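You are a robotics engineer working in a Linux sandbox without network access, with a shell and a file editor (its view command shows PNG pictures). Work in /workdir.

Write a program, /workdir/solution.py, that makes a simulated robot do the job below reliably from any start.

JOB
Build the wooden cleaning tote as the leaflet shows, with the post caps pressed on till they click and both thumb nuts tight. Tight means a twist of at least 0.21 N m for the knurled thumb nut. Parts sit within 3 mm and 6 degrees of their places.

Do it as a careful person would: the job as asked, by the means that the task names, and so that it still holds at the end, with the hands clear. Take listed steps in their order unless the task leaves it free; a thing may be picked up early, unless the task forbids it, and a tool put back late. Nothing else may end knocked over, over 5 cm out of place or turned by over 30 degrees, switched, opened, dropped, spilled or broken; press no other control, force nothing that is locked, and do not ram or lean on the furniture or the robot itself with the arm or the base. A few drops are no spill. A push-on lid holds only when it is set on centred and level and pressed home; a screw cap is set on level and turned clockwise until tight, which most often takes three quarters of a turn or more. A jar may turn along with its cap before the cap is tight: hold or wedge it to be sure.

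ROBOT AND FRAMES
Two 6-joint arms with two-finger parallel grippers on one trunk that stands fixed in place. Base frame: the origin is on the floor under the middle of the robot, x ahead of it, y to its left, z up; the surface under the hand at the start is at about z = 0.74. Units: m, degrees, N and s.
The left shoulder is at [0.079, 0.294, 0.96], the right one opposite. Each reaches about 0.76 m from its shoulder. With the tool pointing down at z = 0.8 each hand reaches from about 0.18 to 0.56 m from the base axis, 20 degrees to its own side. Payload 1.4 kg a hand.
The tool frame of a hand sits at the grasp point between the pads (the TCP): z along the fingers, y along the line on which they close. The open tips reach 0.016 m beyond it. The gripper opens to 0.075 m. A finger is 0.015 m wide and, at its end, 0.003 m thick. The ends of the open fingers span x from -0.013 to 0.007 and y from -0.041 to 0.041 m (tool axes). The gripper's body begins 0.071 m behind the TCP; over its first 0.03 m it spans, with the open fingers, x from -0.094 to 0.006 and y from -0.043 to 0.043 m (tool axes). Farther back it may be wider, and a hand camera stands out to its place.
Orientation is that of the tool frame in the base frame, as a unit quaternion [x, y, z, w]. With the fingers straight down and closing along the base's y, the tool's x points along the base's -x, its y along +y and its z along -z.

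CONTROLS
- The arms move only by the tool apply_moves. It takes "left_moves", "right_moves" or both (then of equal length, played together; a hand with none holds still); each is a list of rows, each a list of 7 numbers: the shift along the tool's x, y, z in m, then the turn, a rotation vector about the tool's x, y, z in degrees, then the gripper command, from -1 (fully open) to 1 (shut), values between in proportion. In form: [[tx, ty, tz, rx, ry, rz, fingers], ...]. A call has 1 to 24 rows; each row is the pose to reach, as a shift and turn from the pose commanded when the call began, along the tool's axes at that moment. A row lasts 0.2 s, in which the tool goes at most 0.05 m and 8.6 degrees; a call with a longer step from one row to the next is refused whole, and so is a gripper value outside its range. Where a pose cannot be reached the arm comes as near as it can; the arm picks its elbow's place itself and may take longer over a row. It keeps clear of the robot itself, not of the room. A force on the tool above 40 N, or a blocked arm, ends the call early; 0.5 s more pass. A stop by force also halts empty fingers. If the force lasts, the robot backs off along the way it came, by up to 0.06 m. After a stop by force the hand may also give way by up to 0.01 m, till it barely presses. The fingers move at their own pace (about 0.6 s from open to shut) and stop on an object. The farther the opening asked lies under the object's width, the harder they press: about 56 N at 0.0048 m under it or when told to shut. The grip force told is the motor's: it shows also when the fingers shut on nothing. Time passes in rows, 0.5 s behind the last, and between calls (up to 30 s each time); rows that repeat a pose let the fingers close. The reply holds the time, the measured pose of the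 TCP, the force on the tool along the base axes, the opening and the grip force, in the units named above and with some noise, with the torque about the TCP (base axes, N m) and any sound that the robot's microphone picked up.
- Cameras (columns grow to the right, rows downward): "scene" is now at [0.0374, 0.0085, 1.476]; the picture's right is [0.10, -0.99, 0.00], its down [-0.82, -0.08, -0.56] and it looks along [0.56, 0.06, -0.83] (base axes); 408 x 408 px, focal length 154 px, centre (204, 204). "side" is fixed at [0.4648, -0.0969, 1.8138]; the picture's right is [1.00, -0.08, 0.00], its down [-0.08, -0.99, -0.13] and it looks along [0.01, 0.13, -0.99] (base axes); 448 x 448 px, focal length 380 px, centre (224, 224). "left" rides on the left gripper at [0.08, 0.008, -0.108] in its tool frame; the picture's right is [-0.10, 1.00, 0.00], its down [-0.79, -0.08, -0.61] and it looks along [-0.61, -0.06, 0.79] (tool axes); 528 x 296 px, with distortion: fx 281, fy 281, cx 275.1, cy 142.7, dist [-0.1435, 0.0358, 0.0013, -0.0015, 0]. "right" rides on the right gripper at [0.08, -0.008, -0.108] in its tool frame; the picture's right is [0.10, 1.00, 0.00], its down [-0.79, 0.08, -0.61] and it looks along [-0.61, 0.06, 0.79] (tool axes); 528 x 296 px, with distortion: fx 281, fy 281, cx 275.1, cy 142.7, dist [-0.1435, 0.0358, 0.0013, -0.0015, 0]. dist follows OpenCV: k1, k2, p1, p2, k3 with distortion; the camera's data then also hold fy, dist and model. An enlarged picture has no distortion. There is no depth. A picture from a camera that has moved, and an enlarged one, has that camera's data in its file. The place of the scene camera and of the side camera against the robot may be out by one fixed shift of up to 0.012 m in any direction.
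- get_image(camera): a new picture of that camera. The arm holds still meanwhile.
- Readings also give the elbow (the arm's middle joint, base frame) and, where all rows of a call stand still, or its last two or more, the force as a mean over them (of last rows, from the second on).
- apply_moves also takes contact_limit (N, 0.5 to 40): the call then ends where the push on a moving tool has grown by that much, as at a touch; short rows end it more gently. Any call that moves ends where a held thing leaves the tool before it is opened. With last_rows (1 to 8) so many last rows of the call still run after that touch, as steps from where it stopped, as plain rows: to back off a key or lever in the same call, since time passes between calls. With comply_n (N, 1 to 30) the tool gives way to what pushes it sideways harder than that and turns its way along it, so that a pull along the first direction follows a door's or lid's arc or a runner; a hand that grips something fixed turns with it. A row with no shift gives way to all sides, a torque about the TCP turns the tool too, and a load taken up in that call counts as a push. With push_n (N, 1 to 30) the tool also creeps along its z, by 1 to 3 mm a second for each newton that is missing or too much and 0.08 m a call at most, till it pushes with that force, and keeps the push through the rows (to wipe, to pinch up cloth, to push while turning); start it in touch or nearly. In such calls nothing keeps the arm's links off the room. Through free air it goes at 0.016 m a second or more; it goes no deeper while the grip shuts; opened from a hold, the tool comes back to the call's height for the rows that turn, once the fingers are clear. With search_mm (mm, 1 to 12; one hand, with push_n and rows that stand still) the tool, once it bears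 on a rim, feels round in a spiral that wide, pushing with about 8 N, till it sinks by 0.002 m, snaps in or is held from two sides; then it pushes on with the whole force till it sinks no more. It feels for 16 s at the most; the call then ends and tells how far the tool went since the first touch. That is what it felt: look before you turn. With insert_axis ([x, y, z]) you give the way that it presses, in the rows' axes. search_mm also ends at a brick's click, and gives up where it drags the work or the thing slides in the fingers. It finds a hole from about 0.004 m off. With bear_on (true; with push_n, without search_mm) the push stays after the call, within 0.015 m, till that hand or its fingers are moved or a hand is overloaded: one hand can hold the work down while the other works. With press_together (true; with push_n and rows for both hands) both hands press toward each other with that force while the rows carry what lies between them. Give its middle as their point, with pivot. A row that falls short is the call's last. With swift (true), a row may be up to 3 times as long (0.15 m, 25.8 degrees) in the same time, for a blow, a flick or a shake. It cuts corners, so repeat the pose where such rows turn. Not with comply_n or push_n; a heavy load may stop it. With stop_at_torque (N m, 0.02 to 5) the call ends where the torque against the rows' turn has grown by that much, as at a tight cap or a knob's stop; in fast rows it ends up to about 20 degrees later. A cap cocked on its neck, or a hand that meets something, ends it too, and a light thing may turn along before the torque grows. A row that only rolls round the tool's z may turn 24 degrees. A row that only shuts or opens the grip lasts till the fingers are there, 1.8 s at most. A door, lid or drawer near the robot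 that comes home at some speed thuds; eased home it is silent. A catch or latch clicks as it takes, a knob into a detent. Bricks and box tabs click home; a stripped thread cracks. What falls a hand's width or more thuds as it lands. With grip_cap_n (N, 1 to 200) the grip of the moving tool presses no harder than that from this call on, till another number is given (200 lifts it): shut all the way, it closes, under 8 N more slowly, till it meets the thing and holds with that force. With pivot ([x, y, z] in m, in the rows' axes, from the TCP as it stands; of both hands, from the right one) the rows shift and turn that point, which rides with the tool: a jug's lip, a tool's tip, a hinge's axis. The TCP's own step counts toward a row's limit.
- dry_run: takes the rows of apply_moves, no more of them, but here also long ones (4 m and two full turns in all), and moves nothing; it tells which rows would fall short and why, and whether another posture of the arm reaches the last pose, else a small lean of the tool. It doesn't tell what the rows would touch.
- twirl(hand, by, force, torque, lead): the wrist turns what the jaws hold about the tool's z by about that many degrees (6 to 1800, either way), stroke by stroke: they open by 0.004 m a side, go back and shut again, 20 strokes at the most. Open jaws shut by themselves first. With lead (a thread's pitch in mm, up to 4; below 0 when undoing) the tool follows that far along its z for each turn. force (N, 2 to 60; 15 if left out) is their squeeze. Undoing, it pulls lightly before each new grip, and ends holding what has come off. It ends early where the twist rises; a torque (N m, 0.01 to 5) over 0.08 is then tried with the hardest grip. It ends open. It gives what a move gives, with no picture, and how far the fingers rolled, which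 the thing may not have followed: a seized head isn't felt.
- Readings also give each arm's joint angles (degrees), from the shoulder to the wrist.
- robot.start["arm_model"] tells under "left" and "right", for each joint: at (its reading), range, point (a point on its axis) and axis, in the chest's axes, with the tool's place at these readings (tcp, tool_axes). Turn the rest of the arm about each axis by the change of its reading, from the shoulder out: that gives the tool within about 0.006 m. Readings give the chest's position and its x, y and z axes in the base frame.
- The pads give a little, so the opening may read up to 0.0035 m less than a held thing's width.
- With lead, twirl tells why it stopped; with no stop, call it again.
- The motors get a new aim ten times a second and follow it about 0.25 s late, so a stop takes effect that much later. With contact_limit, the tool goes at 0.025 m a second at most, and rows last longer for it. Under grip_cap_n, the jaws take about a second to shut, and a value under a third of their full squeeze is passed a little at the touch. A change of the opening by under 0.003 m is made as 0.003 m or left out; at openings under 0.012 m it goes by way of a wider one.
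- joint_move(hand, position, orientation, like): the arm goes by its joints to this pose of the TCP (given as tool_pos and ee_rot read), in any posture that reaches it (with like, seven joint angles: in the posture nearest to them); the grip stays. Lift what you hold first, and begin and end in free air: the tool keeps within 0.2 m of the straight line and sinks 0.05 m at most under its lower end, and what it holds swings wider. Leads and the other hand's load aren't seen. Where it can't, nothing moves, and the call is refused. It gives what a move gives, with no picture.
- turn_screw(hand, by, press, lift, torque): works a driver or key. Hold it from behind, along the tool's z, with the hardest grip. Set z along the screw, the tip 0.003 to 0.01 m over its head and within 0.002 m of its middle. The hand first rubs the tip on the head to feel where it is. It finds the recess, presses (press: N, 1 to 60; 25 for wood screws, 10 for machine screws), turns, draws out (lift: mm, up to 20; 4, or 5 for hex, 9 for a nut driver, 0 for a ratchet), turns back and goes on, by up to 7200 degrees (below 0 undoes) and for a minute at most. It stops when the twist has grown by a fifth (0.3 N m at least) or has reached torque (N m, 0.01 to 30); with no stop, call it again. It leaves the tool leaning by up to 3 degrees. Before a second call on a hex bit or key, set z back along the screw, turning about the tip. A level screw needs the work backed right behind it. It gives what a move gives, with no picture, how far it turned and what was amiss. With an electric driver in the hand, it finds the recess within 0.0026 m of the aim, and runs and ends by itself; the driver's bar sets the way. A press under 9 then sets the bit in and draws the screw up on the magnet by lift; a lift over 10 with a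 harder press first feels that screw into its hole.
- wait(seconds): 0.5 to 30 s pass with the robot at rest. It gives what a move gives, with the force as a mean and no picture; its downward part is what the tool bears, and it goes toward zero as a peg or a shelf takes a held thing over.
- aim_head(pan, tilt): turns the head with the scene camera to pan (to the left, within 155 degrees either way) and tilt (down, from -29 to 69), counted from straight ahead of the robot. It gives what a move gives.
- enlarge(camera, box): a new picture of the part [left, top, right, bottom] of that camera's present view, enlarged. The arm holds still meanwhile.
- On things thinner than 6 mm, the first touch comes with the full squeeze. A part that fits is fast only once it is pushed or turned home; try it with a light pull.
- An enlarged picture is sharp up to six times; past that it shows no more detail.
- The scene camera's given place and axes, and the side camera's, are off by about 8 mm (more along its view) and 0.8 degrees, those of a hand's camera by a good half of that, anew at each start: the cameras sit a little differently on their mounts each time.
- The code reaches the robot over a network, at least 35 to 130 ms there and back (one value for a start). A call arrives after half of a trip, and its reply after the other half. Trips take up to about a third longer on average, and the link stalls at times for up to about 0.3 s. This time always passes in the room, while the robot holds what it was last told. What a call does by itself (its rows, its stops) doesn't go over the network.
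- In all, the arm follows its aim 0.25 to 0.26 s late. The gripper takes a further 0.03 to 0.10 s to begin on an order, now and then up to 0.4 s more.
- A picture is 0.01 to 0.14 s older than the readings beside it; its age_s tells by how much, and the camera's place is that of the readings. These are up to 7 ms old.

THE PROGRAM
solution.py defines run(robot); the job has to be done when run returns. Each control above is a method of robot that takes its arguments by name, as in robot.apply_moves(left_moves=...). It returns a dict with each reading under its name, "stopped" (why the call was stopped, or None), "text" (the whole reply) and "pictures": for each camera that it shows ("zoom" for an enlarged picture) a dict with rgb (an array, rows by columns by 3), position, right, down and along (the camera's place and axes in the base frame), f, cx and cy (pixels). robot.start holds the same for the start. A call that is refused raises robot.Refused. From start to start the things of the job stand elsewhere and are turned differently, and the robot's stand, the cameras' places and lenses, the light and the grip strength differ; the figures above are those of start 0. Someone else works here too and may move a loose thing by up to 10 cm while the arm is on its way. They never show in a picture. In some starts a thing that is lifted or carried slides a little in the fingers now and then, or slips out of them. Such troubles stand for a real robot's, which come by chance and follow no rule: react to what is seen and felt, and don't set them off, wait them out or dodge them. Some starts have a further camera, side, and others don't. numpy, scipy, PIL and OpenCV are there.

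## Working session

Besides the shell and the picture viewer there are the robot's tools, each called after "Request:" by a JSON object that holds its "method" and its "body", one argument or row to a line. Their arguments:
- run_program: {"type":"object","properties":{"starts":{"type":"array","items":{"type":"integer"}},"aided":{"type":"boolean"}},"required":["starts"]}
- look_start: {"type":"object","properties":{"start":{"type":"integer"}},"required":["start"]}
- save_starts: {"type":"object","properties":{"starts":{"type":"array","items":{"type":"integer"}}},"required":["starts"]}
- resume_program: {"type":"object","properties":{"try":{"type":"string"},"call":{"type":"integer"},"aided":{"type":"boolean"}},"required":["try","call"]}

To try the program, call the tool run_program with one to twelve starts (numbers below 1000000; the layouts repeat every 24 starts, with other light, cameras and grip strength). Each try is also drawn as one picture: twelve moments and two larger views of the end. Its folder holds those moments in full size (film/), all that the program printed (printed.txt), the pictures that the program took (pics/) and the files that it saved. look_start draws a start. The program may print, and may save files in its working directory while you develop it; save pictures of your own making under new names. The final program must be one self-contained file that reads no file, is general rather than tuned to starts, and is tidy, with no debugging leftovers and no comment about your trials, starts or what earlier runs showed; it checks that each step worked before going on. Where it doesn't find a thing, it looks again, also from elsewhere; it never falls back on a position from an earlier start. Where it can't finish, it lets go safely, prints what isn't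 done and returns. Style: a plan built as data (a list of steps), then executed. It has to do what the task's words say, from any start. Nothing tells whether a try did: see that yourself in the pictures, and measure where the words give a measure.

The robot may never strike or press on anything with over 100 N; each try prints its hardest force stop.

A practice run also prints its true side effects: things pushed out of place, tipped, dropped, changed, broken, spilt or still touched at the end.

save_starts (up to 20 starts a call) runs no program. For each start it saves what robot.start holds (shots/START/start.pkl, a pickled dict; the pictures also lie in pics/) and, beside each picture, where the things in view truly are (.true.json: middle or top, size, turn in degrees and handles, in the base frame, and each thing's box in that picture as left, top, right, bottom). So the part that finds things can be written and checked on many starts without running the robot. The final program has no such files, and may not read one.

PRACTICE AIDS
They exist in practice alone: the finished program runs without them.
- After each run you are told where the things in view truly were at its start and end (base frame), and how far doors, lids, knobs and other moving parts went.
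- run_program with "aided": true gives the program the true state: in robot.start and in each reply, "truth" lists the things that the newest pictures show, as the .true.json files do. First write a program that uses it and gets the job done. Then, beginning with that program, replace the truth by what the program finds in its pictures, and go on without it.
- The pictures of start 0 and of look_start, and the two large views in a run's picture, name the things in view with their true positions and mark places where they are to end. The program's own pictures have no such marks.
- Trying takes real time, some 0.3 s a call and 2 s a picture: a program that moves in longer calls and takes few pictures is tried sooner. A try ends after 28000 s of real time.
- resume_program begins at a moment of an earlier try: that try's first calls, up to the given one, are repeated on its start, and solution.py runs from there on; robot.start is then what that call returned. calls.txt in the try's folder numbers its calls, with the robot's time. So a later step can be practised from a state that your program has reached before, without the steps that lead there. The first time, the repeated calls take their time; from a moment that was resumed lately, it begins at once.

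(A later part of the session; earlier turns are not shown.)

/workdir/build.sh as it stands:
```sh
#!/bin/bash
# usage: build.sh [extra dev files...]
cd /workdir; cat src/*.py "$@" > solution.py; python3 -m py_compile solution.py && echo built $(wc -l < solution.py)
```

```bash
cd /workdir && cat src/75_insert.py
```

```text
class Insertion:
    """Puts the part that an arm holds into its seat."""

    DOUBT = SEATED

    def __init__(self, job, arm, seat):
        self.job, self.world, self.arm, self.seat = job, job.world, arm, seat
        self.part, self.way = arm.load(), HANDLING[seat.kind]
        self.fixture, self.entry = job.world.fixture(seat), self.way.entry
        self.turn = job.planner.placings(arm, seat, inverse(self.part.T)[None], self.part)[1][0]
        low, high = self.part.shape.bounds()
        self.feet = np.array([(x * (high[0] - high[1]), 0, low[2]) for x in (-1, 1)])
        self.sag = np.eye(4)

    def goal(self, height, offset=np.eye(4)):
        """The tool's pose with the part at a height over its seat."""
        return self.fixture.world() @ self.seat.T @ raised(offset, height) @ self.turn @ inverse(self.part.T)

    def command(self, height, offset=np.eye(4)):
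        return self.sag @ self.arm.aim(self.goal(height, offset))

    def points(self):
        return apply(self.part.T, self.feet)

    def height(self):
        return self.arm.miss(self.goal(0), self.points())[:, 2].mean()

    def sight(self):
        """Measures the part against its fixture in one enlarged picture."""
        world, arm = self.world, self.arm
        picture = arm.look(apply(self.part.world(), self.feet).mean(0), self.part.shape.ball()[1] + 0.03)
        self.job.check_load(arm, picture)
        self.fixture.loosen(resting_spread(self.fixture.T, 0.3, 0.1))
        if not world.track(picture, self.fixture):
            raise Trouble(f"the {self.fixture.kind} cannot be made out")

    def approach(self):
        arm, height = self.arm, self.entry + 0.025
        self.job.use(arm)
        efforts = [arm.space().effort(np.array([self.goal(height, T) for T in way])).sum() for way in self.seat.ways_in]
        offsets = self.seat.ways_in[np.argmin(efforts)]
        arm.travel(self.goal(height, offsets[0]))
        self.fixture.loosen(resting_spread(self.fixture.T, 0.7, 0.5))
        if not self.world.track(arm.look(), self.fixture):
            raise Trouble(f"the {self.fixture.kind} is not where it was")
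        self.sight()
        for offset in [*offsets, np.eye(4)]:
            height = max(height - 0.009, self.entry + 8 * MM)
            arm.glide(self.goal(height, offset), GENTLE)
            arm.settle(self.goal(height, offset), self.points(), 1.2 * MM, 3 * MM, 4)

    def line_up(self):
        """Holds the part just over its opening, and notes how far the command has to lead for that."""
        self.sight()
        self.arm.settle(self.goal(self.entry + 4 * MM), self.points(), 0.6 * MM, 1.5 * MM)
        self.sag = self.arm.command @ inverse(self.arm.aim(self.goal(self.height())))

    def wiggle(self, radius):
        """Offsets that lead round a circle and twist to and fro."""
        angles = np.linspace(0, 2 * np.pi, 12, endpoint=False)
        twist = min(radius / self.part.shape.bounds()[1][0], 3 * DEG)
        return [*(shift(radius * np.cos(angles), radius * np.sin(angles)) @ turn("z", twist * np.sin(2 * angles)))]

    def lower(self, floor, stalls):
        """Lowers the part to a height under a light push: centred till it is in, wiggled wherever it sticks."""
        aimed, stalled = self.height(), 0
        while self.height() > floor + 1.5 * MM and stalled <= stalls:
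            before = self.height()
            guided = not stalled and before < self.entry - 4 * MM
            target = min(before - 8 * MM, max(before - 0.017, floor - 5 * MM) if guided else np.inf)
            offsets = self.wiggle((0.4 + 0.8 * stalled) * MM) if stalled else []
            if before > self.entry - 1.5 * MM:
                self.sag = shift(*-0.8 * self.arm.miss(self.goal(0), self.points()).mean(0)[:2]) @ self.sag
            self.arm.send([self.command(h) for h in np.linspace(aimed, target, 4)[1:]]
                          + [self.command(target, offset) for offset in offsets + [np.eye(4)]])
            aimed, stalled = target, 0 if self.height() < before - 3.5 * MM else stalled + 1
            if offsets:
                self.fixture.loosen(resting_spread(self.fixture.T, 0.8, 0.5))
        return self.height() <= floor + 1.5 * MM

    def lowest(self):
        """How far down the hand takes the part."""
        return 0

    def put_in(self):
        """One attempt from just over the opening; True if the part has not jammed on its way and can be let go."""
        lowest = self.lowest()
        if self.lower(self.entry - 7 * MM, 3):
            self.lower(lowest, 2)
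        return self.height() < min(self.way.release + 3 * MM, lowest + 0.011)

    def ease_off(self):
        self.arm.follow([self.command(self.height() - MM)], GENTLE)

    def hand_over(self, height=0.0):
        """From now on the part belongs to its fixture."""
        self.part.seat = self.seat.T
        self.part.attach(self.fixture, self.seat.T @ raised(self.turn, height), self.DOUBT)

    def holds_fast(self):
        """Tries the part with a light pull."""
        self.ease_off()
        height = self.height()
        self.arm.follow([self.command(height + 0.014)], GENTLE)
        return self.height() < height + 4.5 * MM

    def run(self):
        self.approach()
        for _ in range(2):
            self.line_up()
            if self.put_in():
                return self.finish()
            self.arm.follow([self.command(self.entry + 9 * MM)], GENTLE)
        raise Trouble(f"the {self.seat.kind} does not go in")

    def finish(self):
        self.ease_off()
        self.hand_over()
        self.job.let_go(self.arm, self.way.width + SLACK)
        self.verify()

    def verify(self):
        self.job.check_seat(self.arm, self.part)


class PanelInsertion(Insertion):
    """Where the hand has no room to go along, a panel slides the rest of the way by itself."""

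    def lowest(self):
        heights = np.arange(self.way.release, -MM, -2 * MM)
        space = Space(self.world, self.arm.tool, self.way.width + SLACK, but=[self.part])
        room = space.room(backward(self.arm.side, np.array([self.goal(h) for h in heights])))[0]
        return max(heights[room < 8 * MM], default=5 * MM)


class Shelving(Insertion):
    """Stands a panel in a slot of the rack."""

    DOUBT = spread((3, 1, 0.3), (2, 0.3, 1))

    def __init__(self, job, arm, seat):
        super().__init__(job, arm, seat)
        self.entry = 0.02

    def approach(self):
        self.job.use(self.arm)
        self.arm.travel(self.goal(self.way.lift + 0.01))
        self.sight()
        for height in (0.06, self.entry + 0.012):
            self.arm.glide(self.goal(height), GENTLE)
            self.arm.settle(self.goal(height), self.points(), 1.5 * MM, 3 * MM, 4)

    def put_in(self):
        self.lower(3 * MM, 3)
        return self.height() < 0.013

    def verify(self):
        self.job.inspect(self.arm, self.part)


class CapInsertion(Insertion):
    """A cap is pressed, harder step by step, till it is heard to snap home."""

    def put_in(self):
        arm = self.arm
        arm.snapped = False
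        self.lower(1.5 * MM, 1)
        for _ in range(12):
            if arm.snapped or arm.reply[arm.side + "_ft_force"][2] > 22 or self.height() < -4 * MM:
                break
            arm.send([raised(arm.command, -3 * MM)] * 2)
        return arm.snapped or self.holds_fast()

    def verify(self):
        if not self.arm.snapped:
            self.job.check_seat(self.arm, self.part)
            print(f"The {self.seat.name} holds fast in its seat, though no click was heard.")


class NutInsertion(Insertion):
    """A nut is set on its stud and given a first turn under a light push."""

    def __init__(self, job, arm, seat):
        super().__init__(job, arm, seat)
        stroke = job.planner.stroke(arm, seat, inverse(self.part.T))
        if len(stroke) < SHORTEST_STROKE:
            raise Trouble("the wrist has no room to turn the nut")
        self.turn, self.stroke = stroke[0], inverse(stroke[0]) @ stroke

    def put_in(self):
        """Where the arm's reach ends midway, the nut may have caught its thread and is not lifted."""
        self.lower(self.entry - 2.7 * MM, 2)
        height, first = self.height(), self.turn
        with suppress(OutOfReach):
            self.arm.send([self.command(height - 6 * MM, T) for T in self.stroke])
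            self.turn = self.stroke[-1] @ first
            if self.height() > self.entry - 1.2 * MM and not self.holds_fast():
                self.turn = first
                self.arm.send([self.command(height + 0.01, T) for T in self.stroke[::-1]])
                return False
        self.turn = turn("z", heading(inverse(self.fixture.world() @ self.seat.T) @ self.part.world()))
        return True

    def finish(self):
        with suppress(OutOfReach):
            self.ease_off()
        self.hand_over(self.height())
        self.arm.grip(self.way.opening)


class Tightening:
    """Runs a started nut down its stud by strokes of the wrist, till it takes the twist."""

    PITCH, STOP, PROOF = 1.25 * MM, 0.3, 0.42

    def __init__(self, job, seat):
        self.job, self.world, self.seat, self.way = job, job.world, seat, HANDLING["nut"]
        self.nut = self.world.occupant(seat)
        options = [(arm, T, job.planner.stroke(arm, seat, T)) for arm in job.arms
                   for T in raised(self.way.holds[:2], 2 * MM)]
        self.arm, self.hold, self.stroke = max(
            options, key=lambda option: len(option[2]) - 6 * option[0].parked - 16 * tilt_cost(option[1][None])[0])
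        if len(self.stroke) < SHORTEST_STROKE:
            raise Trouble("the wrist has no room to turn the nut")
        self.sag = np.eye(4)

    def height(self):
        return self.nut.T[2, 3] - self.seat.T[2, 3]

    def goal(self, offset, lift=0.0):
        return self.world.base.world() @ self.seat.T @ raised(offset, self.height() + lift) @ self.hold

    def commands(self, offsets, lift):
        return [self.sag @ self.arm.aim(self.goal(T, lift)) for T in offsets]

    def angle(self):
        """How far the hand has come in its stroke."""
        return (0.3 - heading(self.arm.tool.world() @ inverse(self.goal(self.stroke[0])))) % (2 * np.pi) - 0.3

    def sight(self):
        world, picture = self.world, self.arm.look(self.nut.world()[:3, 3], 0.05)
        world.base.loosen(resting_spread(world.base.T, 1, 1))
        self.nut.loosen(spread((0, 0, 0.5), 0))
        seen = world.observe(picture, self.nut)
        if not world.track(picture, world.base):
            raise Trouble("the base cannot be made out")
        if not (seen or world.observe(picture, self.nut, slacks=[spread((0, 0, 3), 0)])):
            self.arm.rise(HOVER)
            self.job.check_seat(self.arm, self.nut, self.way.entry)
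            raise Trouble("the nut is hard to make out")

    def approach(self):
        arm = self.arm
        self.job.use(arm)
        arm.opening = self.way.opening
        if norm(arm.miss(self.goal(self.stroke[0]), PAD)).max() < 0.02:
            arm.rise(0.025)
        arm.travel(self.goal(self.stroke[0], 0.026))
        self.world.track(arm.look(), self.world.base)
        self.sight()
        arm.settle(self.goal(self.stroke[0], 0.022), PAD, 2 * MM, 4 * MM)
        arm.glide(self.goal(self.stroke[0], MM), GENTLE)

    def prove(self):
        """Turns on by small steps; True once the nut is felt to bear plainly more than the twist that is asked."""
        first = self.angle()
        for angle in np.arange(first, min(first + 60 * DEG, (len(self.stroke) - 1) * STROKE_STEP), 1.5 * DEG):
            self.arm.send(self.commands([self.stroke[0] @ turn("z", -angle - 1.5 * DEG)] * 3, -3 * MM))
            if self.arm.twist() > self.PROOF:
                print(f"The {self.seat.name} bears {self.arm.twist():.2f} N m.")
                return True
        return False

    def turn_once(self):
        """Grips the nut, turns it as far as the wrist goes and comes back open; True if it is tight."""
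        arm, start = self.arm, self.goal(self.stroke[0])
        arm.settle(start, PAD, MM, 1.5 * MM, 3)
        self.sag = arm.command @ inverse(arm.aim(start))
        arm.grip(0)
        if not arm.holds(self.way.width):
            raise Trouble("the nut is not in the fingers")
        tight = arm.send(self.commands(self.stroke, -3 * MM), self.STOP) and self.height() < 5 * MM and self.prove()
        reached = self.stroke[0] @ turn("z", -self.angle())
        arm.send(self.commands([reached], 0))
        arm.grip(self.way.opening)
        if not tight:
            arm.send(self.commands(self.stroke[max(0, int(self.angle() / STROKE_STEP))::-1], MM))
        return tight

    def run(self):
        self.approach()
        heights, patience = [self.height()], int(3 * 2 * np.pi / (len(self.stroke) * STROKE_STEP))
        while not self.turn_once():
            self.sight()
            heights.append(self.height())
            if len(heights) > patience and heights[-patience - 1] - heights[-1] < 0.8 * self.PITCH:
                raise Trouble("the nut does not run down its stud")
        self.arm.rise(HOVER)


INSERTIONS = {"panel": PanelInsertion, "cap": CapInsertion, "nut": NutInsertion}
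```

```bash
cd /workdir && cat src/38_world.py src/50_arm.py
```

```text
# ------------------------------------------------------------------- world

# A way to rest on the table: the pose, and the turn about the vertical after which it looks the same.
Rest = namedtuple("Rest", "T period")
Kind = namedtuple("Kind", "shape count colours rests")
ON_SIDE = turn("x", 90 * DEG)


def round_rests(height):
    """A cap or a nut upright, on its rim and upside down."""
    return [Rest(shift(z=z * MM) @ turn("y", angle * DEG), period)
            for z, angle, period in ((height, 0, 0), (14, 90, 2 * np.pi), (height, 180, 0))]


KINDS = {
    "base": Kind(base_shape(), 1, ["wood"], [Rest(np.eye(4), np.pi)]),
    "leaflet": Kind(leaflet_shape(), 1, ["white"], [Rest(turn("y", 28 * DEG), 2 * np.pi)]),
    "rack": Kind(rack_shape(), 1, ["blue", "yellow", "brown"], [Rest(np.eye(4), np.pi)]),
    "bar": Kind(bar_shape(), 1, ["brown"], [Rest(shift(z=7 * MM), np.pi), Rest(shift(z=13 * MM) @ ON_SIDE, np.pi)]),
    "post": Kind(post_shape(), 4, ["wood"],
                 [Rest(shift(z=40 * MM), np.pi / 2), Rest(shift(z=12 * MM) @ ON_SIDE, np.pi)]),
    "nut": Kind(nut_shape(), 2, ["yellow"], round_rests(7.5)),
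    "cap": Kind(cap_shape(), 4, ["brown"], round_rests(11)),
    "panel": Kind(panel_shape(), 7, ["white", "blue", "yellow"],
                  [Rest(shift(z=37 * MM), np.pi), Rest(shift(z=2 * MM) @ ON_SIDE, np.pi)]),
}
# A place for a part in the frame of a fixture; ways_in are alternative lists of offsets that lead to above it.
Seat = namedtuple("Seat", "name kind colour T ways_in fixture", defaults=([[np.eye(4)]], "base"))
SLOTS = [Seat("slot", "panel", None, shift(0, y * MM, 43 * MM), fixture="rack") for y in RACK_SLOTS]
IN_SLOT = spread((10, 1, 0.5), (3, 0.5, 1.5))
# Shares of a shape's edges that a picture has to show; many of the rack's lie in shadow.
RACK_SCORE, GOOD_SCORE, NEW_SCORE, SURE_SCORE = 0.35, 0.42, 0.58, 0.72


def resting_spread(T, mm, deg):
    """The covariance of a thing that may slide and turn on the table, in its own axes."""
    axes = adjoint(pose(rot=T[:3, :3].T))
    return axes @ spread((mm, mm, 0.2), (0.2, 0.2, deg)) @ axes.T


def nearest_rest(kind, T):
    return max(KINDS[kind].rests, key=lambda rest: rest.T[2, :3] @ T[2, :3])


def footprint(thing):
    return apply(thing.world(), thing.shape.corners())[:, :2]


class Thing(Frame):
    """A part or a fixture.  Its parent is the table, the rack, the base or a tool; None while it is lost."""

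    def __init__(self, belief, kind, shape):
        super().__init__(belief, None, np.eye(4), spread(0, 0))
        self.kind, self.shape = kind, shape
        self.colour, self.seat = None, None
        self.rest = KINDS[kind].rests[0] if kind in KINDS else None

    def known(self):
        return self.parent is not None and (not isinstance(self.parent, Thing) or self.parent.known())


class World:
    """What stands where, and the means to find that out from pictures."""

    def __init__(self):
        self.belief = Belief()
        self.floor = Frame(self.belief, None, np.eye(4), spread(0, 0))
        self.table = Frame(self.belief, self.floor, shift(z=TABLE_Z), spread((0, 0, 3), 0))
        self.things = [Thing(self.belief, name, kind.shape) for name, kind in KINDS.items() for _ in range(kind.count)]
        self.stand = Thing(self.belief, "stand", STAND)
        self.stand.parent = self.floor
        self.things.append(self.stand)
        self.base, self.rack = self.all("base")[0], self.all("rack")[0]
        self.head = self.table_edges = None
        self.vacated = []
        for panel, slot in zip(self.all("panel"), SLOTS):
            panel.seat = slot.T
            panel.attach(self.rack, panel.seat, spread((2, 0.7, 0.3), (1.5, 0.3, 1)))

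    def all(self, kind):
        return [thing for thing in self.things if thing.kind == kind]

    def children(self, parent):
        return [thing for thing in self.things if thing.parent is parent]

    def fixture(self, seat):
        return self.all(seat.fixture)[0]

    def occupant(self, seat):
        return next((part for part in self.children(self.fixture(seat)) if part.seat is seat.T), None)

    def seated(self, thing):
        """The parts that sit in a thing at a known height, as a nut on its thread does not."""
        return [part for part in self.children(thing) if part.kind != "nut"]

    def whole(self, thing):
        """The shape of a thing together with the parts that sit in it."""
        shape = Shape(thing.shape.core / MM)
        for part, T in [(thing, np.eye(4))] + [(part, part.seat) for part in self.seated(thing)]:
            shape.include(part.shape, T)
        return shape

    def screens(self, picture, but=()):
        back = inverse(picture.camera.world())
        return [(t.shape, back @ t.world()) for t in self.things if t.known() and t not in but]

    def set_down(self, thing, T, mm, deg):
        """Notes that a thing rests on the table, in the pose nearest to T in which it can."""
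        thing.rest = rest = nearest_rest(thing.kind, T)
        T = planar(T @ inverse(rest.T)) @ rest.T
        thing.attach(self.table, T, resting_spread(T, mm, deg if rest.period else 0.1))

    def squared(self, thing):
        """The pose in which to grip a thing.

        A panel that leans outwards jams in its slot and lifts the rack; so it is gripped leaning a little inwards.
        """
        if thing.parent is not self.rack:
            return thing.world()
        slot, lean = thing.seat[1, 3], turn("x", np.sign(thing.seat[1, 3]) * 1.2 * DEG)
        return (self.rack.world() @ shift(thing.T[0, 3], slot, 0.016) @ lean @ shift(z=thing.T[2, 3] - 0.016)
                @ turn("z", heading(thing.T) - wrap(heading(thing.T), np.pi)))

    def unseat(self, part):
        """Notes that a part is loose where it is."""
        part.attach(self.table, inverse(self.table.world()) @ part.world(), spread((1.5, 1.5, 2.5), 2))

    def fit(self, picture, thing, whole=False, slack=0):
        T, cov, _ = self.belief.relative(thing, picture.camera)
        shape, own = (self.whole(thing), self.seated(thing)) if whole else (thing.shape, [])
        return Fit(picture, shape, T, cov + slack, self.screens(picture, [thing, *own]))

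    def judge(self, fit, match, thing):
        """Whether a match is the thing: it has room and, but for a glare, its colour; a held panel has not climbed."""
        colours = KINDS[thing.kind].colours
        if isinstance(thing.parent, Tool):
            likely = thing.kind != "panel" or (inverse(fit.T) @ match.T)[2, 3] < 4.5 * MM
        else:
            coloured = match.score > SURE_SCORE or fit.colour(match.T, colours) in colours + [None]
            likely = bool(self.children(thing)) or (coloured and fit.room(match.T, self.base.shape) > 0)
        return match.score > (RACK_SCORE if thing is self.rack else GOOD_SCORE) and match.evidence > 12 and likely

    def observe(self, picture, thing, whole=False, slacks=()):
        """Corrects a thing from a picture: True if it is there, False if not, None if its place is hidden.

        While the fit is poor, it is tried with each of the slacks added to the thing's covariance.
        """
        best = None
        for slack in (0, *slacks):
            fit = self.fit(picture, thing, whole, slack)
            if fit.visible(fit.T, 100)[2] < 60:
                return None
            match = fit.best()
            if match and self.judge(fit, match, thing) and fit.plausible(match):
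                if best is None or match.evidence > 1.12 * best.evidence:
                    best, needed = match, slack
            if best and best.score > (0.85 if isinstance(thing.parent, Tool) else SURE_SCORE):
                break
        if best:
            thing.loosen(needed)
            self.belief.update(thing, picture.camera, best)
            loose_panel = thing.kind == "panel" and thing.parent in (self.table, self.rack)
            if loose_panel and (best.score > NEW_SCORE or thing.colour is None):
                thing.colour = fit.colour(best.T, KINDS["panel"].colours) or thing.colour
        return best is not None

    def track(self, picture, thing):
        """Observes a thing on the table, allowing for a nudge; it counts as lost if its place is plainly empty."""
        length = np.ptp(footprint(thing), axis=0).max() / MM
        slacks = [resting_spread(thing.T, mm, 8 if thing.rest.period else 0) for mm in (7, max(7, length / 5))]
        seen = self.observe(picture, thing, True, slacks)
        if seen is False:
            if self.fit(picture, thing, True).share() < 0.5:
                return None
            self.forget(thing)
        return seen

    def turned_over(self, picture, part):
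        """Notes and tells whether a loose cap or nut fits a picture plainly better the other way round."""
        fit, over = self.fit(picture, part, slack=spread((1.5, 1.5, 4), 1)), turn("x", np.pi)
        matches = [Fit(picture, part.shape, fit.T @ T, fit.cov, fit.others).best() for T in (np.eye(4), over)]
        if not all(matches) or matches[1].score < NEW_SCORE or matches[1].evidence < 1.08 * matches[0].evidence:
            return False
        self.set_down(part, picture.camera.world() @ matches[1].T, 3, 5)
        return True

    def forget(self, thing):
        self.vacated.append((thing.kind, thing.world()[:2, 3]))
        thing.parent = None

    def missing(self):
        return [thing for thing in self.things if thing.parent is None and thing.kind != "leaflet"]

    def seeds(self, picture, kind, height, cell):
        """Places on the table where the picture has the colours of a kind and no known thing explains them."""
        patches = cv2.connectedComponents(picture.painted(KINDS[kind].colours))[1][::3, ::3]
        u, patches = np.argwhere(patches)[:, ::-1] * 3.0, patches[patches > 0]
        if not len(u):
            return []
        camera, rays = inverse(self.table.world()) @ picture.camera.world(), picture.rays(u)
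        fall = np.minimum(rays @ camera[2, :3], -1e-3)[:, None]
        places, below = (apply(camera, rays * (z - camera[2, 3]) / fall)[:, :2] for z in (height, 0))
        on_top = np.bincount(patches, self.on_table(below)) > 0.3 * np.bincount(patches)
        ok = self.on_table(places, -0.015) & on_top[patches]
        ok &= picture.shows(rays * -camera[2, 3] / fall, self.screens(picture), 2 * MM)
        _, index, counts = np.unique(np.floor(places[ok] / cell), axis=0, return_inverse=True, return_counts=True)
        area = (3 * camera[2, 3] / picture.f) ** 2
        return [places[ok][index.ravel() == k].mean(0) for k in np.argsort(-counts)[:40]
                if counts[k] * area > 0.15 * min(cell, 0.04) ** 2]

    def believable(self, fit, match, thing):
        """Whether a match may be a lost thing; where one was missed before, it has to be a plain one."""
        place = (fit.picture.camera.world() @ match.T)[:2, 3]
        doubt = any(kind == thing.kind and norm(place - old) < 0.04 for kind, old in self.vacated)
        colours = HUES if self.children(thing) else KINDS[thing.kind].colours
        plain = not len(thing.shape.core) or (fit.room(match.T) > 4 * MM and fit.colour(match.T, colours) in colours)
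        return (match.score > (SURE_SCORE if doubt and not self.children(thing) else NEW_SCORE)
                and plain and self.on_table(place, -0.02) and self.judge(fit, match, thing))

    def find(self, picture, thing, rest):
        """Searches a whole picture for a lost thing that rests on the table in a given way."""
        size = thing.shape.ball()[1]
        cell, step = np.clip(size / 2.2, 0.016, 0.05), 15 * DEG if size > 0.06 else 30 * DEG
        period, before = 100 * DEG if thing.kind == "leaflet" else rest.period or step, thing.T
        yaws = heading(before) + np.arange(-period / 2, period / 2, step)
        shape, screens, tried = self.whole(thing), self.screens(picture), []
        for seed, yaw in itertools.product(self.seeds(picture, thing.kind, rest.T[2, 3], cell), yaws):
            self.set_down(thing, shift(*seed) @ turn("z", yaw) @ rest.T, 0.6 * cell / MM, 0.4 * step / DEG)
            fit = Fit(picture, shape, *self.belief.relative(thing, picture.camera)[:2], screens)
            twists, score = fit.search(150)
            tried += [(score, fit, twist, fit.T @ from_twist(twist)) for twist in twists[:1]]
        found, done = [], np.zeros((0, 8, 3))
        for _, fit, twist, T in sorted(tried, key=lambda t: -t[0]):
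            corners = apply(T, shape.corners())
            if len(done) < 16 and (norm(done - corners).max(1) > 4 * MM).all():
                done, match = np.vstack([done, [corners]]), fit.best([twist])
                found += [match] if match and self.believable(fit, match, thing) else []
        thing.parent, thing.T = None, before
        if found:
            match = max(found, key=lambda match: match.evidence * match.score)
            self.set_down(thing, picture.camera.world() @ match.T, 30, 10)
            self.belief.update(thing, picture.camera, match)
            self.track(picture, thing)
        return bool(found)

    def find_shelved(self, picture, panel):
        """Looks for a lost panel in the free slots of the rack."""
        for slot in [slot for slot in SLOTS if not self.occupant(slot)]:
            panel.seat = slot.T
            panel.attach(self.rack, slot.T, IN_SLOT)
            match = self.fit(picture, panel).best()
            if match and match.score > NEW_SCORE and self.observe(picture, panel):
                return
        panel.parent = None

    def find_lost(self, picture):
        for way, (name, kind) in itertools.product(range(3), KINDS.items()):
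            for thing in self.all(name) if way < len(kind.rests) else ():
                if thing.parent is None and not self.find(picture, thing, kind.rests[way]):
                    break
        for thing in self.missing():
            if thing.kind == "panel" and self.rack.known():
                self.find_shelved(picture, thing)

    def map_table(self, picture):
        """Notes the outline of the grey table top."""
        grid = np.stack(np.meshgrid(np.arange(0.25, 0.6, 2 * MM), np.arange(-0.7, 0.7, 2 * MM), TABLE_Z), -1)[:, :, 0]
        u = picture.project(apply(inverse(picture.camera.world()), grid))
        light, hues = sample(picture.rgb, u).mean(2), sample(picture.hues(), u)
        grey = (np.abs(hues) < (0.13, 0.06)).all(2) & (u > 0).all(2) & (u < picture.size).all(2)
        grey &= light > 0.6 * np.median(light[grey])
        grey = cv2.morphologyEx(np.uint8(grey), cv2.MORPH_OPEN, np.ones((9, 9)))
        # Things may part the top into patches; those that come near the middle belong to it.
        patches = cv2.connectedComponents(grey)[1]
        sizes = np.bincount(patches[grey > 0])
        own = [k for k in np.unique(patches[(grey > 0) & (np.abs(grid[..., 1]) < 0.42)]) if sizes[k] > 300]
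        self.table_edges = ConvexHull(grid[np.isin(patches, own)][:, :2]).equations

    def find_stand(self, picture):
        """Places the stand by the nearest long edge, so that the gap to the parts beside it is rightly known."""
        fit = self.fit(picture, self.stand)
        for plainest, nearer in itertools.product(fit.search()[0][:1], np.arange(24, -1, -1) * MM):
            match = fit.refine(plainest - np.r_[nearer, np.zeros(5)], (1.5, 1, 1))
            if match and match.score > NEW_SCORE:
                self.stand.loosen(spread((30, 0, 0), 0))
                return self.belief.update(self.stand, picture.camera, match)

    def on_table(self, places, margin=0.0):
        """Whether places (x, y) lie over the table; for its nearest and farthest strip, the next seen part decides."""
        x, y = places[..., 0], places[..., 1]
        seen = np.stack([np.clip(x, 0.26 + max(margin, 0), 0.56), y, np.ones_like(y)], -1)
        return ((seen @ self.table_edges.T).max(-1) < -margin) & (x > 0.15) & (x < 0.8)


def stitch(tiles):
    """One picture out of enlarged parts of the same view."""
    f = tiles[0]["f"]
    spans = np.array([[(-t["cx"], -t["cy"]), np.subtract(t["rgb"].shape[1::-1], (t["cx"], t["cy"]))] for t in tiles])
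    spans = spans * f / np.array([t["f"] for t in tiles])[:, None, None]
    corner, size = spans[:, 0].min(0), tuple((spans[:, 1].max(0) - spans[:, 0].min(0)).astype(int))
    total, weight = np.zeros((*size[::-1], 3), np.float32), np.full((*size[::-1], 1), 1e-6, np.float32)
    for tile, span in zip(tiles, spans):
        scale = f / tile["f"]
        warp = np.c_[np.eye(2) * scale, span[0] - corner + (scale - 1) / 2]
        share = np.outer(*(np.bartlett(n) + 1e-3 for n in tile["rgb"].shape[:2])).astype(np.float32)
        share = cv2.warpAffine(share, warp, size)[..., None]
        total += share * cv2.warpAffine(tile["rgb"], warp, size, flags=cv2.INTER_CUBIC, borderMode=cv2.BORDER_REPLICATE)
        weight += share
    return {**tiles[0], "rgb": total / weight, "cx": -corner[0], "cy": -corner[1]}


# --------------------------------------------------------------------- arm

FULL_GAP = 0.075
PARKED = np.array([85, -3, 108, 75, 0, 0]) * DEG
FAST, STEADY, GENTLE = 0.15, 0.06, 0.025


class Arm:
    """Moves one arm and takes its pictures.  Poses are true ones unless they are called read or commanded."""

    def __init__(self, robot, world, side):
        self.robot, self.world, self.side = robot, world, side
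        self.reply = robot.start
        self.command = self.read()
        self.opening = self.gap()
        self.parked = self.snapped = False
        self.tool = Tool(world.belief, side, backward(side, self.command))
        self.mount = inverse(self.command) @ camera_pose(robot.start["pictures"][side])
        self.camera = Camera(world.belief, self.tool, self.mount, spread((3, 3, 5.5), 0.3))

    def read(self):
        turned = Rotation.from_quat(self.reply[self.side + "_ee_rot"]).as_matrix()
        return pose(self.reply[self.side + "_tool_pos"], turned)

    def gap(self):
        return self.reply[self.side + "_finger_gap"]

    def twist(self):
        """The torque about the vertical that resists a clockwise turn."""
        return self.reply[self.side + "_torque"][2]

    def load(self):
        return next(iter(self.world.children(self.tool)), None)

    def holds(self, width):
        return self.opening == 0 and abs(self.gap() - width) < min(4 * MM, 0.6 * width)

    def space(self, gap=None, but=()):
        return Space(self.world, self.tool, self.gap() if gap is None else gap, self.load(), but)

    def aim(self, T):
        """What is read when the tool truly is at T."""
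        q = backward(self.side, T)
        if not np.isfinite(q).all():
            raise OutOfReach("a place is out of reach")
        return forward(self.side, self.tool.as_read(q))

    def note(self, reply):
        self.reply, self.parked = reply, False
        self.snapped |= any(line.startswith("heard") and ("snap" in line or "click" in line)
                            for line in reply["text"].splitlines())
        q = backward(self.side, self.read())
        if np.isfinite(q).all():
            self.tool.moved(q)

    def send(self, commands, torque=None):
        """Plays a row for each commanded pose, and more rows where a step is too long for one.

        With a torque, the rows end where the twist has grown by that much; the result tells whether they did.
        """
        fingers = float(np.clip(1 - 2 * self.opening / FULL_GAP, -1, 1))
        options, poses = {"stop_at_torque": torque} if torque else {}, []
        for A, B in zip([self.command, *commands], commands):
            step = to_twist(inverse(A) @ B)
            count = 1 + int(max(norm(step[:3]) / 0.04, norm(step[3:]) / (7.6 * DEG)))
            poses += [between(A, B, (k + 1) / count) for k in range(count)]
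        for first in range(0, len(poses), 24):
            batch = poses[first:first + 24]
            twists = [to_twist(inverse(self.command) @ T) for T in batch]
            rows = [[*map(float, v[:3]), *map(float, v[3:] / DEG), fingers] for v in twists]
            self.note(self.robot.apply_moves(**{self.side + "_moves": rows}, **options))
            stop, short = self.reply["stopped"], "out of reach" in self.reply["text"]
            self.command = self.read() if stop or short else batch[-1]
            if stop and torque and "torque" in stop:
                return True
            if stop:
                raise (Trouble if "left the tool" in stop else Blocked)("the arm was " + stop)
            if short:
                raise OutOfReach("the arm is at the end of its reach")
        return False

    def follow(self, commands, speed):
        """Leads the command through some poses, at one speed in m/s or one for each, starting and ending gently."""
        commands = [self.command, *commands]
        legs = np.array([to_twist(inverse(A) @ B) for A, B in zip(commands, commands[1:])])
        lengths = np.maximum(norm(legs[:, :3]), 0.25 * norm(legs[:, 3:])) + 1e-9
        marks = np.r_[0, np.cumsum(lengths / speed)]
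        count = int(np.ceil(marks[-1] / 0.2)) + 2 * (lengths.sum() > 0.02)
        pace = np.minimum(np.minimum(np.arange(count) + 1, count - np.arange(count)), 3)
        places = np.interp(np.cumsum(pace) / pace.sum() * marks[-1], marks, np.arange(len(marks)))
        self.send([between(commands[k], commands[k + 1], t - k) for t in places for k in [min(int(t), len(legs) - 1)]])

    def keep_up(self, most):
        """Takes the push off and gives up if the hand trails its command by more than friction explains."""
        if norm(self.command[:3, 3] - self.read()[:3, 3] - 3 * MM * UP) > most:
            self.follow([self.read()], STEADY)
            raise Trouble("something holds the hand back")

    def swing(self, q):
        """Goes round all that is known to a posture, the slower the less room there is."""
        space = self.space(max(self.gap(), self.opening))
        route = space.route(self.tool.true(self.tool.q), q)
        postures = np.linspace(route[:-1], route[1:], 11, axis=1)[:, 1:].reshape(-1, 6)
        self.command = self.read()
        speeds = np.clip(4.5 * space.room(postures)[0], STEADY, FAST)
        self.follow(forward(self.side, self.tool.as_read(postures)), speeds)
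        self.keep_up(0.03)

    def travel(self, T):
        self.swing(self.tool.true(backward(self.side, self.aim(T))))

    def park(self):
        if not self.parked:
            self.swing(PARKED * (SIDES[self.side], 1, 1, 1, 1, 1))
            self.parked = True

    def glide(self, T, speed=STEADY):
        """Goes straight to T, by as much as the tool is away from it."""
        start = self.tool.world()
        self.command = self.read()
        self.follow([self.aim(between(start, T, share)) for share in (0.25, 0.5, 0.75, 1)], speed)

    def rise(self, height, speed=STEADY):
        """Goes straight up, as far as the arm reaches and no nearer to anything overhead."""
        poses, space = raised(self.tool.world(), np.linspace(0, height, 12)), self.space()
        room = space.room(backward(self.side, poses))[0]
        blocked = np.isinf(space.reach(poses)) | ((room < 4 * MM) & (room < np.maximum.accumulate(room) - 4 * MM))
        with suppress(OutOfReach):
            self.glide(poses[blocked[1:].argmax() if blocked[1:].any() else -1], speed)

    def miss(self, T, points):
        """How far points that ride with the tool are from where they would be with the tool at T."""
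        return apply(self.tool.world(), points) - apply(T, points)

    def settle(self, T, points, across, height, tries=6):
        """Works against sag and friction until the points are within the given distances of their places."""
        for _ in range(tries):
            miss = self.miss(T, points)
            if norm(miss[:, :2]).max() < across and np.abs(miss[:, 2]).max() < height:
                return True
            with suppress(OutOfReach):
                self.send([self.command @ from_twist(0.75 * to_twist(inverse(self.read()) @ self.aim(T)))])
            self.keep_up(0.022)
        return False

    def grip(self, opening):
        self.opening = opening
        self.send([self.command])

    def snap(self, box=None):
        if box is None:
            data = self.robot.get_image(camera=self.side)["pictures"][self.side]
        else:
            data = self.robot.enlarge(camera=self.side, box=[int(v) for v in box])["pictures"]["zoom"]
        self.tool.moved(backward(self.side, camera_pose(data) @ inverse(self.mount)))
        return Picture(data, self.camera)

    def look(self, around=None, radius=0.0):
        """A picture with the hand masked out, enlarged around a point if one is given."""
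        box = None
        if around is not None:
            lens = self.robot.start["pictures"][self.side]
            point = apply(inverse(self.camera.world()), around)
            size = np.array(lens["rgb"].shape[1::-1])
            half = size * np.clip(lens["f"] * radius / point[2] / size[1], 0.1, 0.5)
            middle = np.clip(point[:2] / point[2] * lens["f"] + (lens["cx"], lens["cy"]), half, size - half)
            box = np.r_[middle - half, middle + half]
        picture = self.snap(box)
        tips = np.vstack([FINGER_BACK[:3], FINGER_FRONT[:4]])
        roots = np.vstack([FINGER_BACK[2:], FINGER_FRONT[3:], FINGER_ROOT, [(7, 0, -13)]])
        body = np.array([(x, y, z) for x, z in ((-60, -25), (-40, -100)) for y in (-100, 100)])
        for points in finger_points(tips, self.gap()) + finger_points(roots, self.gap()) + [body]:
            picture.cover(apply(inverse(self.camera.T), points * MM))
        return picture

    def find_fingers(self):
        """Learns where the camera sits on the hand."""
        for opening, box in ((0.008, (140, 80, 410, 230)), (0.037, (140, 80, 410, 230)), (FULL_GAP, None)):
            self.grip(opening)
            picture = self.snap(box)
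            T, cov, _ = self.world.belief.relative(self.tool, self.camera)
            match = Fit(picture, fingers_shape(self.gap()), T, cov).best()
            if match and match.score > 0.6:
                self.world.belief.update(self.tool, self.camera, match)
```

```bash
cd /workdir && sleep 200; cat tmp/rehA.txt tmp/rehB.txt; cat tmp/hooks.py | head -120
```

```text
0 OK   t 1012 cpu 42 maxcost 2.5 putdowns 7 hauls ['b'] strokes ['31', '23']
1 OK   t 1052 cpu 51 maxcost 1.6 putdowns 6 hauls ['r', 'b', 'r'] strokes ['24', '31']
2 OK   t 862 cpu 26 maxcost 2.6 putdowns 4 hauls ['b'] strokes ['22', '30']
3 OK   t 960 cpu 26 maxcost 1.9 putdowns 5 hauls ['r', 'b', 'r'] strokes ['22', '31']
4 OK   t 949 cpu 34 maxcost 3.9 putdowns 6 hauls ['r', 'b', 'r'] strokes ['24', '31']
8 OK   t 994 cpu 36 maxcost 1.6 putdowns 7 hauls ['b'] strokes ['21', '31']
10 OK   t 974 cpu 36 maxcost 4.6 putdowns 6 hauls ['r', 'b', 'r'] strokes ['31', '20']
11 OK   t 1103 cpu 82 maxcost 5.4 putdowns 11 hauls ['b', 'b'] strokes ['31', '19']
12 OK   t 1006 cpu 33 maxcost 1.6 putdowns 6 hauls ['r', 'b', 'r'] strokes ['31', '31']


# ==== dev hooks
import sys, time, pickle, os, traceback, builtins
np.set_printoptions(precision=1, suppress=True, linewidth=220)
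DEV = dict(n=0, t=0.0, truth=[], job=None, t0=time.time(), calls=0, keep=False, plan=None)
def log(*a): builtins.print('[%4d %4.0f]' % (DEV['calls'], DEV['t']), *a, file=DEV['out'])
def print(*a): log("PRINT", *a, traceback.format_exc() if sys.exc_info()[1] and not isinstance(sys.exc_info()[1], Trouble) else "")
class Spy:
    def __init__(s, r): s.r = r; s.start = r.start; s.Refused = r.Refused
    def __getattr__(s, k):
        def f(**kw):
            rep = getattr(s.r, k)(**kw); DEV['calls'] += 1
            DEV['t'] = rep.get('t', DEV['t']); DEV['truth'] = rep.get('truth') or DEV['truth']
            extra = [l for l in rep['text'].split('\n') if k in ('apply_moves', 'twirl', 'wait') and l.strip() and not l.startswith(('left_', 'right_', 'chest', 'head', 't:', 'truth', 'stops so far', 'left joints allow', 'right joints allow'))]
            if rep.get('stopped') or extra: log('REPLY', k, rep.get('stopped'), extra)
            return rep
        return f
def truth_err(thing):
    if not DEV['truth'] or not thing.known(): return ''
    c = apply(thing.world(), thing.shape.ball()[0])
    ts = [t for t in DEV['truth'] if thing.kind in t['name']]
    if not ts: return ''
    t = min(ts, key=lambda t: norm(c - t['centre']))
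    return 'err %s tilt %s' % ((c - t['centre']) * 1e3, t['tilt']) if norm(c - t['centre']) < .03 else 'err far'
def overlay(pic, items, bad):
    im = np.ascontiguousarray((255 * (np.clip(pic.rgb[:, :, ::-1], 0, 255) / 255.) ** .75).astype(np.uint8))
    k = 1.5 if im.shape[1] < 600 else 1
    im = cv2.resize(im, None, fx=k, fy=k, interpolation=cv2.INTER_CUBIC)
    for fit, T in items:
        for u in ((pic.project(apply(T, fit.visible(T, 1200)[0])) + .5) * k).astype(int): im[u[1], u[0]] = (0, 0, 255) if bad else (0, 255, 0)
    return im
_best = Fit.best
def best(s, twists=None):
    m = _best(s, twists)
    if m is not None: DEV.setdefault('fits', []).append((s, m))
    return m
Fit.best = best
_update = Belief.update
def update(s, frame, camera, match): DEV['used'] = match; _update(s, frame, camera, match)
Belief.update = update
_observe = World.observe
def observe(s, pic, thing, whole=False, slacks=()):
    DEV['fits'] = []; before = inverse(pic.camera.world()) @ thing.world()
    r = _observe(s, pic, thing, whole, slacks); fits = DEV['fits']; DEV['n'] += 1
    if fits:
        k = [m is DEV['used'] for _, m in fits].index(True) if r else 0; f, m = fits[k]
        log('  see#%d' % DEV['n'], thing.kind, r, 's%.2f e%d su%.0f' % (m.score, m.evidence, f.surprise(m)), 'tier%d/%d' % (k, len(fits)), f.colour(m.T, ()), 'd', to_twist(inverse(before) @ m.T) / ([MM] * 3 + [DEG] * 3), truth_err(thing))
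        cv2.imwrite('o%04d.jpg' % DEV['n'], overlay(pic, [(f, m.T)], not r), [cv2.IMWRITE_JPEG_QUALITY, 80])
        if (DEV['keep'] or (thing.kind == 'panel' and isinstance(thing.parent, Tool))) and pic.camera is not s.head:
            pickle.dump(dict(kind=thing.kind, held=isinstance(thing.parent, Tool), seated=thing.parent is s.base, rgb=pic.raw, f=pic.f, c=pic.centre + .5, dist=pic.dist, covered=pic.covered, T=m.T, ok=r, prior=(f.T, f.cov), cast=pic.camera.cast,
                         kids=[(c.kind, c.seat) for c in s.children(thing)] if whole else [],
                         others=[(t.kind, inverse(pic.camera.world()) @ t.world()) for t in s.things if t.known() and t is not thing and t.kind in KINDS and not (whole and t.parent is thing)]), open('k%04d.pkl' % DEV['n'], 'wb'))
    else: log('  see', thing.kind, r)
    return r
World.observe = observe
_pic = Picture.__init__
def pic_init(s, data, camera): _pic(s, data, camera); s.raw = data['rgb']
Picture.__init__ = pic_init
def traced(cls, name, show=lambda s, a, r: ''):
    fn = getattr(cls, name)
    def w(s, *a, **k):
        t = time.process_time(); r = fn(s, *a, **k); log(' ' + name, show(s, a, r), '(%.1f)' % (time.process_time() - t)); return r
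    setattr(cls, name, w)
def where(arm):
    T = arm.tool.world(); return '%s p%s q%s' % (arm.side[0], (T[:3, 3] * 1e3).round(), (arm.tool.q / DEG).round())
traced(Arm, 'swing', lambda s, a, r: where(s))
_route = Space.route
def route(s, a, b, **k):
    r = _route(s, a, b, **k); q = np.linspace(r[:-1], r[1:], 31, axis=1).reshape(-1, 6); room = s.room(q)[0] * 1e3
    log('  route room %.0f mid %.0f %.0f' % (room[0], room[12:-12].min(), room[-1]), 'via', (r[1:3] / DEG).round().astype(int).ravel()); return r
Space.route = route
traced(Arm, 'grip', lambda s, a, r: '%.1f' % (s.gap() * 1e3))
traced(Arm, 'settle', lambda s, a, r: '%s %s' % (r, (s.miss(a[0], a[1]) * 1e3).ravel()))
traced(Planner, 'carry', lambda s, a, r: '%.1f %s' % (r.cost, r.arm and r.arm.side))
traced(Planner, 'ferry', lambda s, a, r: '%s %s %.1f %s %s' % (a[0].kind, a[0].world()[:2, 3] * 1e3, r[0].cost, r[0].arm and r[0].arm.side, r[0].arm and r[1][:2, 3] * 1e3))
traced(Planner, 'hindrance', lambda s, a, r: '%s by %s' % (a[0].kind, r[0] and r[0].kind))
traced(Planner, 'hemmed_in', lambda s, a, r: [(t.kind, (t.world()[:2, 3] * 1e3).round()) for t in r])
traced(Planner, 'best_haul', lambda s, a, r: '%s %.1f %s %s -> %s turn %.0f blockers %s' % (a[0].kind, r.cost, r.arm.side, r.path[0][:2, 3] * 1e3, r.path[-1][:2, 3] * 1e3, wrap(heading(r.path[-1]) - heading(r.path[0])) / DEG, [t.kind for t in r.blockers]))
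_over = World.turned_over
def turned_over(s, pic, part):
    DEV['fits'] = []; up = part.T[2, 2]; r = _over(s, pic, part)
    log('  OVER', part.kind, 'up %.0f' % up, r, ['s%.2f e%d' % (m.score, m.evidence) for _, m in DEV['fits']]); return r
World.turned_over = turned_over
traced(Insertion, 'lower', lambda s, a, r: '%s %s %.1f' % (s.seat.kind, r, s.height() * 1e3))
traced(Job, 'check_seat', lambda s, a, r: '%s %s %s' % (a[1].kind, (a[1].T[:3, 3] - a[1].seat[:3, 3]) * 1e3, truth_err(a[1])))
traced(Job, 'seen_from_aside', lambda s, a, r: 'ASIDE %s %s' % (a[1].kind, r))
traced(Job, 'recover', lambda s, a, r: 'missing %s' % [t.kind for t in s.world.missing()])
traced(Job, 'survey', lambda s, a, r: 'missing %s' % [t.kind for t in s.world.missing()])
traced(World, 'find', lambda s, a, r: '%s up %.0f %s %s' % (a[1].kind, a[2].T[2, 2], r, a[1].world()[:3, 3] * 1e3 if r else ''))
traced(Tightening, 'sight', lambda s, a, r: 'h %.1f yaw %.1f %s' % (s.height() * 1e3, heading(s.world.base.world()) / DEG, s.world.base.world()[:2, 3] * 1e3))
traced(Tightening, 'prove', lambda s, a, r: '%s %s' % (r, tq(s.arm)))
traced(Tightening, 'turn_once', lambda s, a, r: '%s n%d' % (r, len(s.stroke)))
def tq(arm):
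    F = np.array(arm.reply[arm.side + '_ft_force']); M = np.array(arm.reply[arm.side + '_torque'])
    return 'Mz %.2f F %s lag %.1f q6 %.1f' % (M[2], F, to_twist(inverse(arm.read()) @ arm.command)[5] / DEG, arm.tool.q[5] / DEG)
import re
START = int((re.findall(r'start(\d+)', os.getcwd()) or [-1])[0])
_send = Arm.send
def send(s, commands, torque=None):
    r = _send(s, commands, torque)
    if torque: log('    turned', r, tq(s))
    ins = DEV.get('ins')
    if ins and ins.arm is s and s.load():
        e = apply(inverse(ins.fixture.world() @ ins.seat.T), apply(s.tool.world(), ins.points())) - apply(ins.turn, ins.feet)
        lag = (s.command[:3, 3] - s.read()[:3, 3]) * 1e3
        log('    .%d' % len(commands), (e[:1 + (abs(ins.feet[0, 0]) > .001)] * 1e3).ravel(), 'lag', lag, 'F', np.array(s.reply[s.side + '_ft_force']), 'M', np.array(s.reply[s.side + '_torque']) * 1e3)
    return r
Arm.send = send
_ins = Insertion.run
def ins_run(s):
    DEV['ins'] = s
    try: _ins(s)
    finally: DEV['ins'] = None
Insertion.run = ins_run
def seated_truth():
    log('TRUTH', [(t['name'][-4:], t['foot_top_z'], t['tilt']) for t in DEV['truth'] if t['foot_top_z'][0] > .747 or t['tilt'] > 3])
_attempt = attempt
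def attempt(job, step, n):
    log('STEP', step.name, 'real %.0f cpu %.0f' % (time.time() - DEV['t0'], time.process_time()))
```

```bash
cd /workdir && ./build.sh && cp -r src tmp/src_v9 && cp solution.py tmp/solution_033.py && awk 'length > 120' solution.py | wc -l && python3 -m pyflakes solution.py 2>&1 | head
```

```text
built 2674
0
python3.13: No module named pyflakes
```

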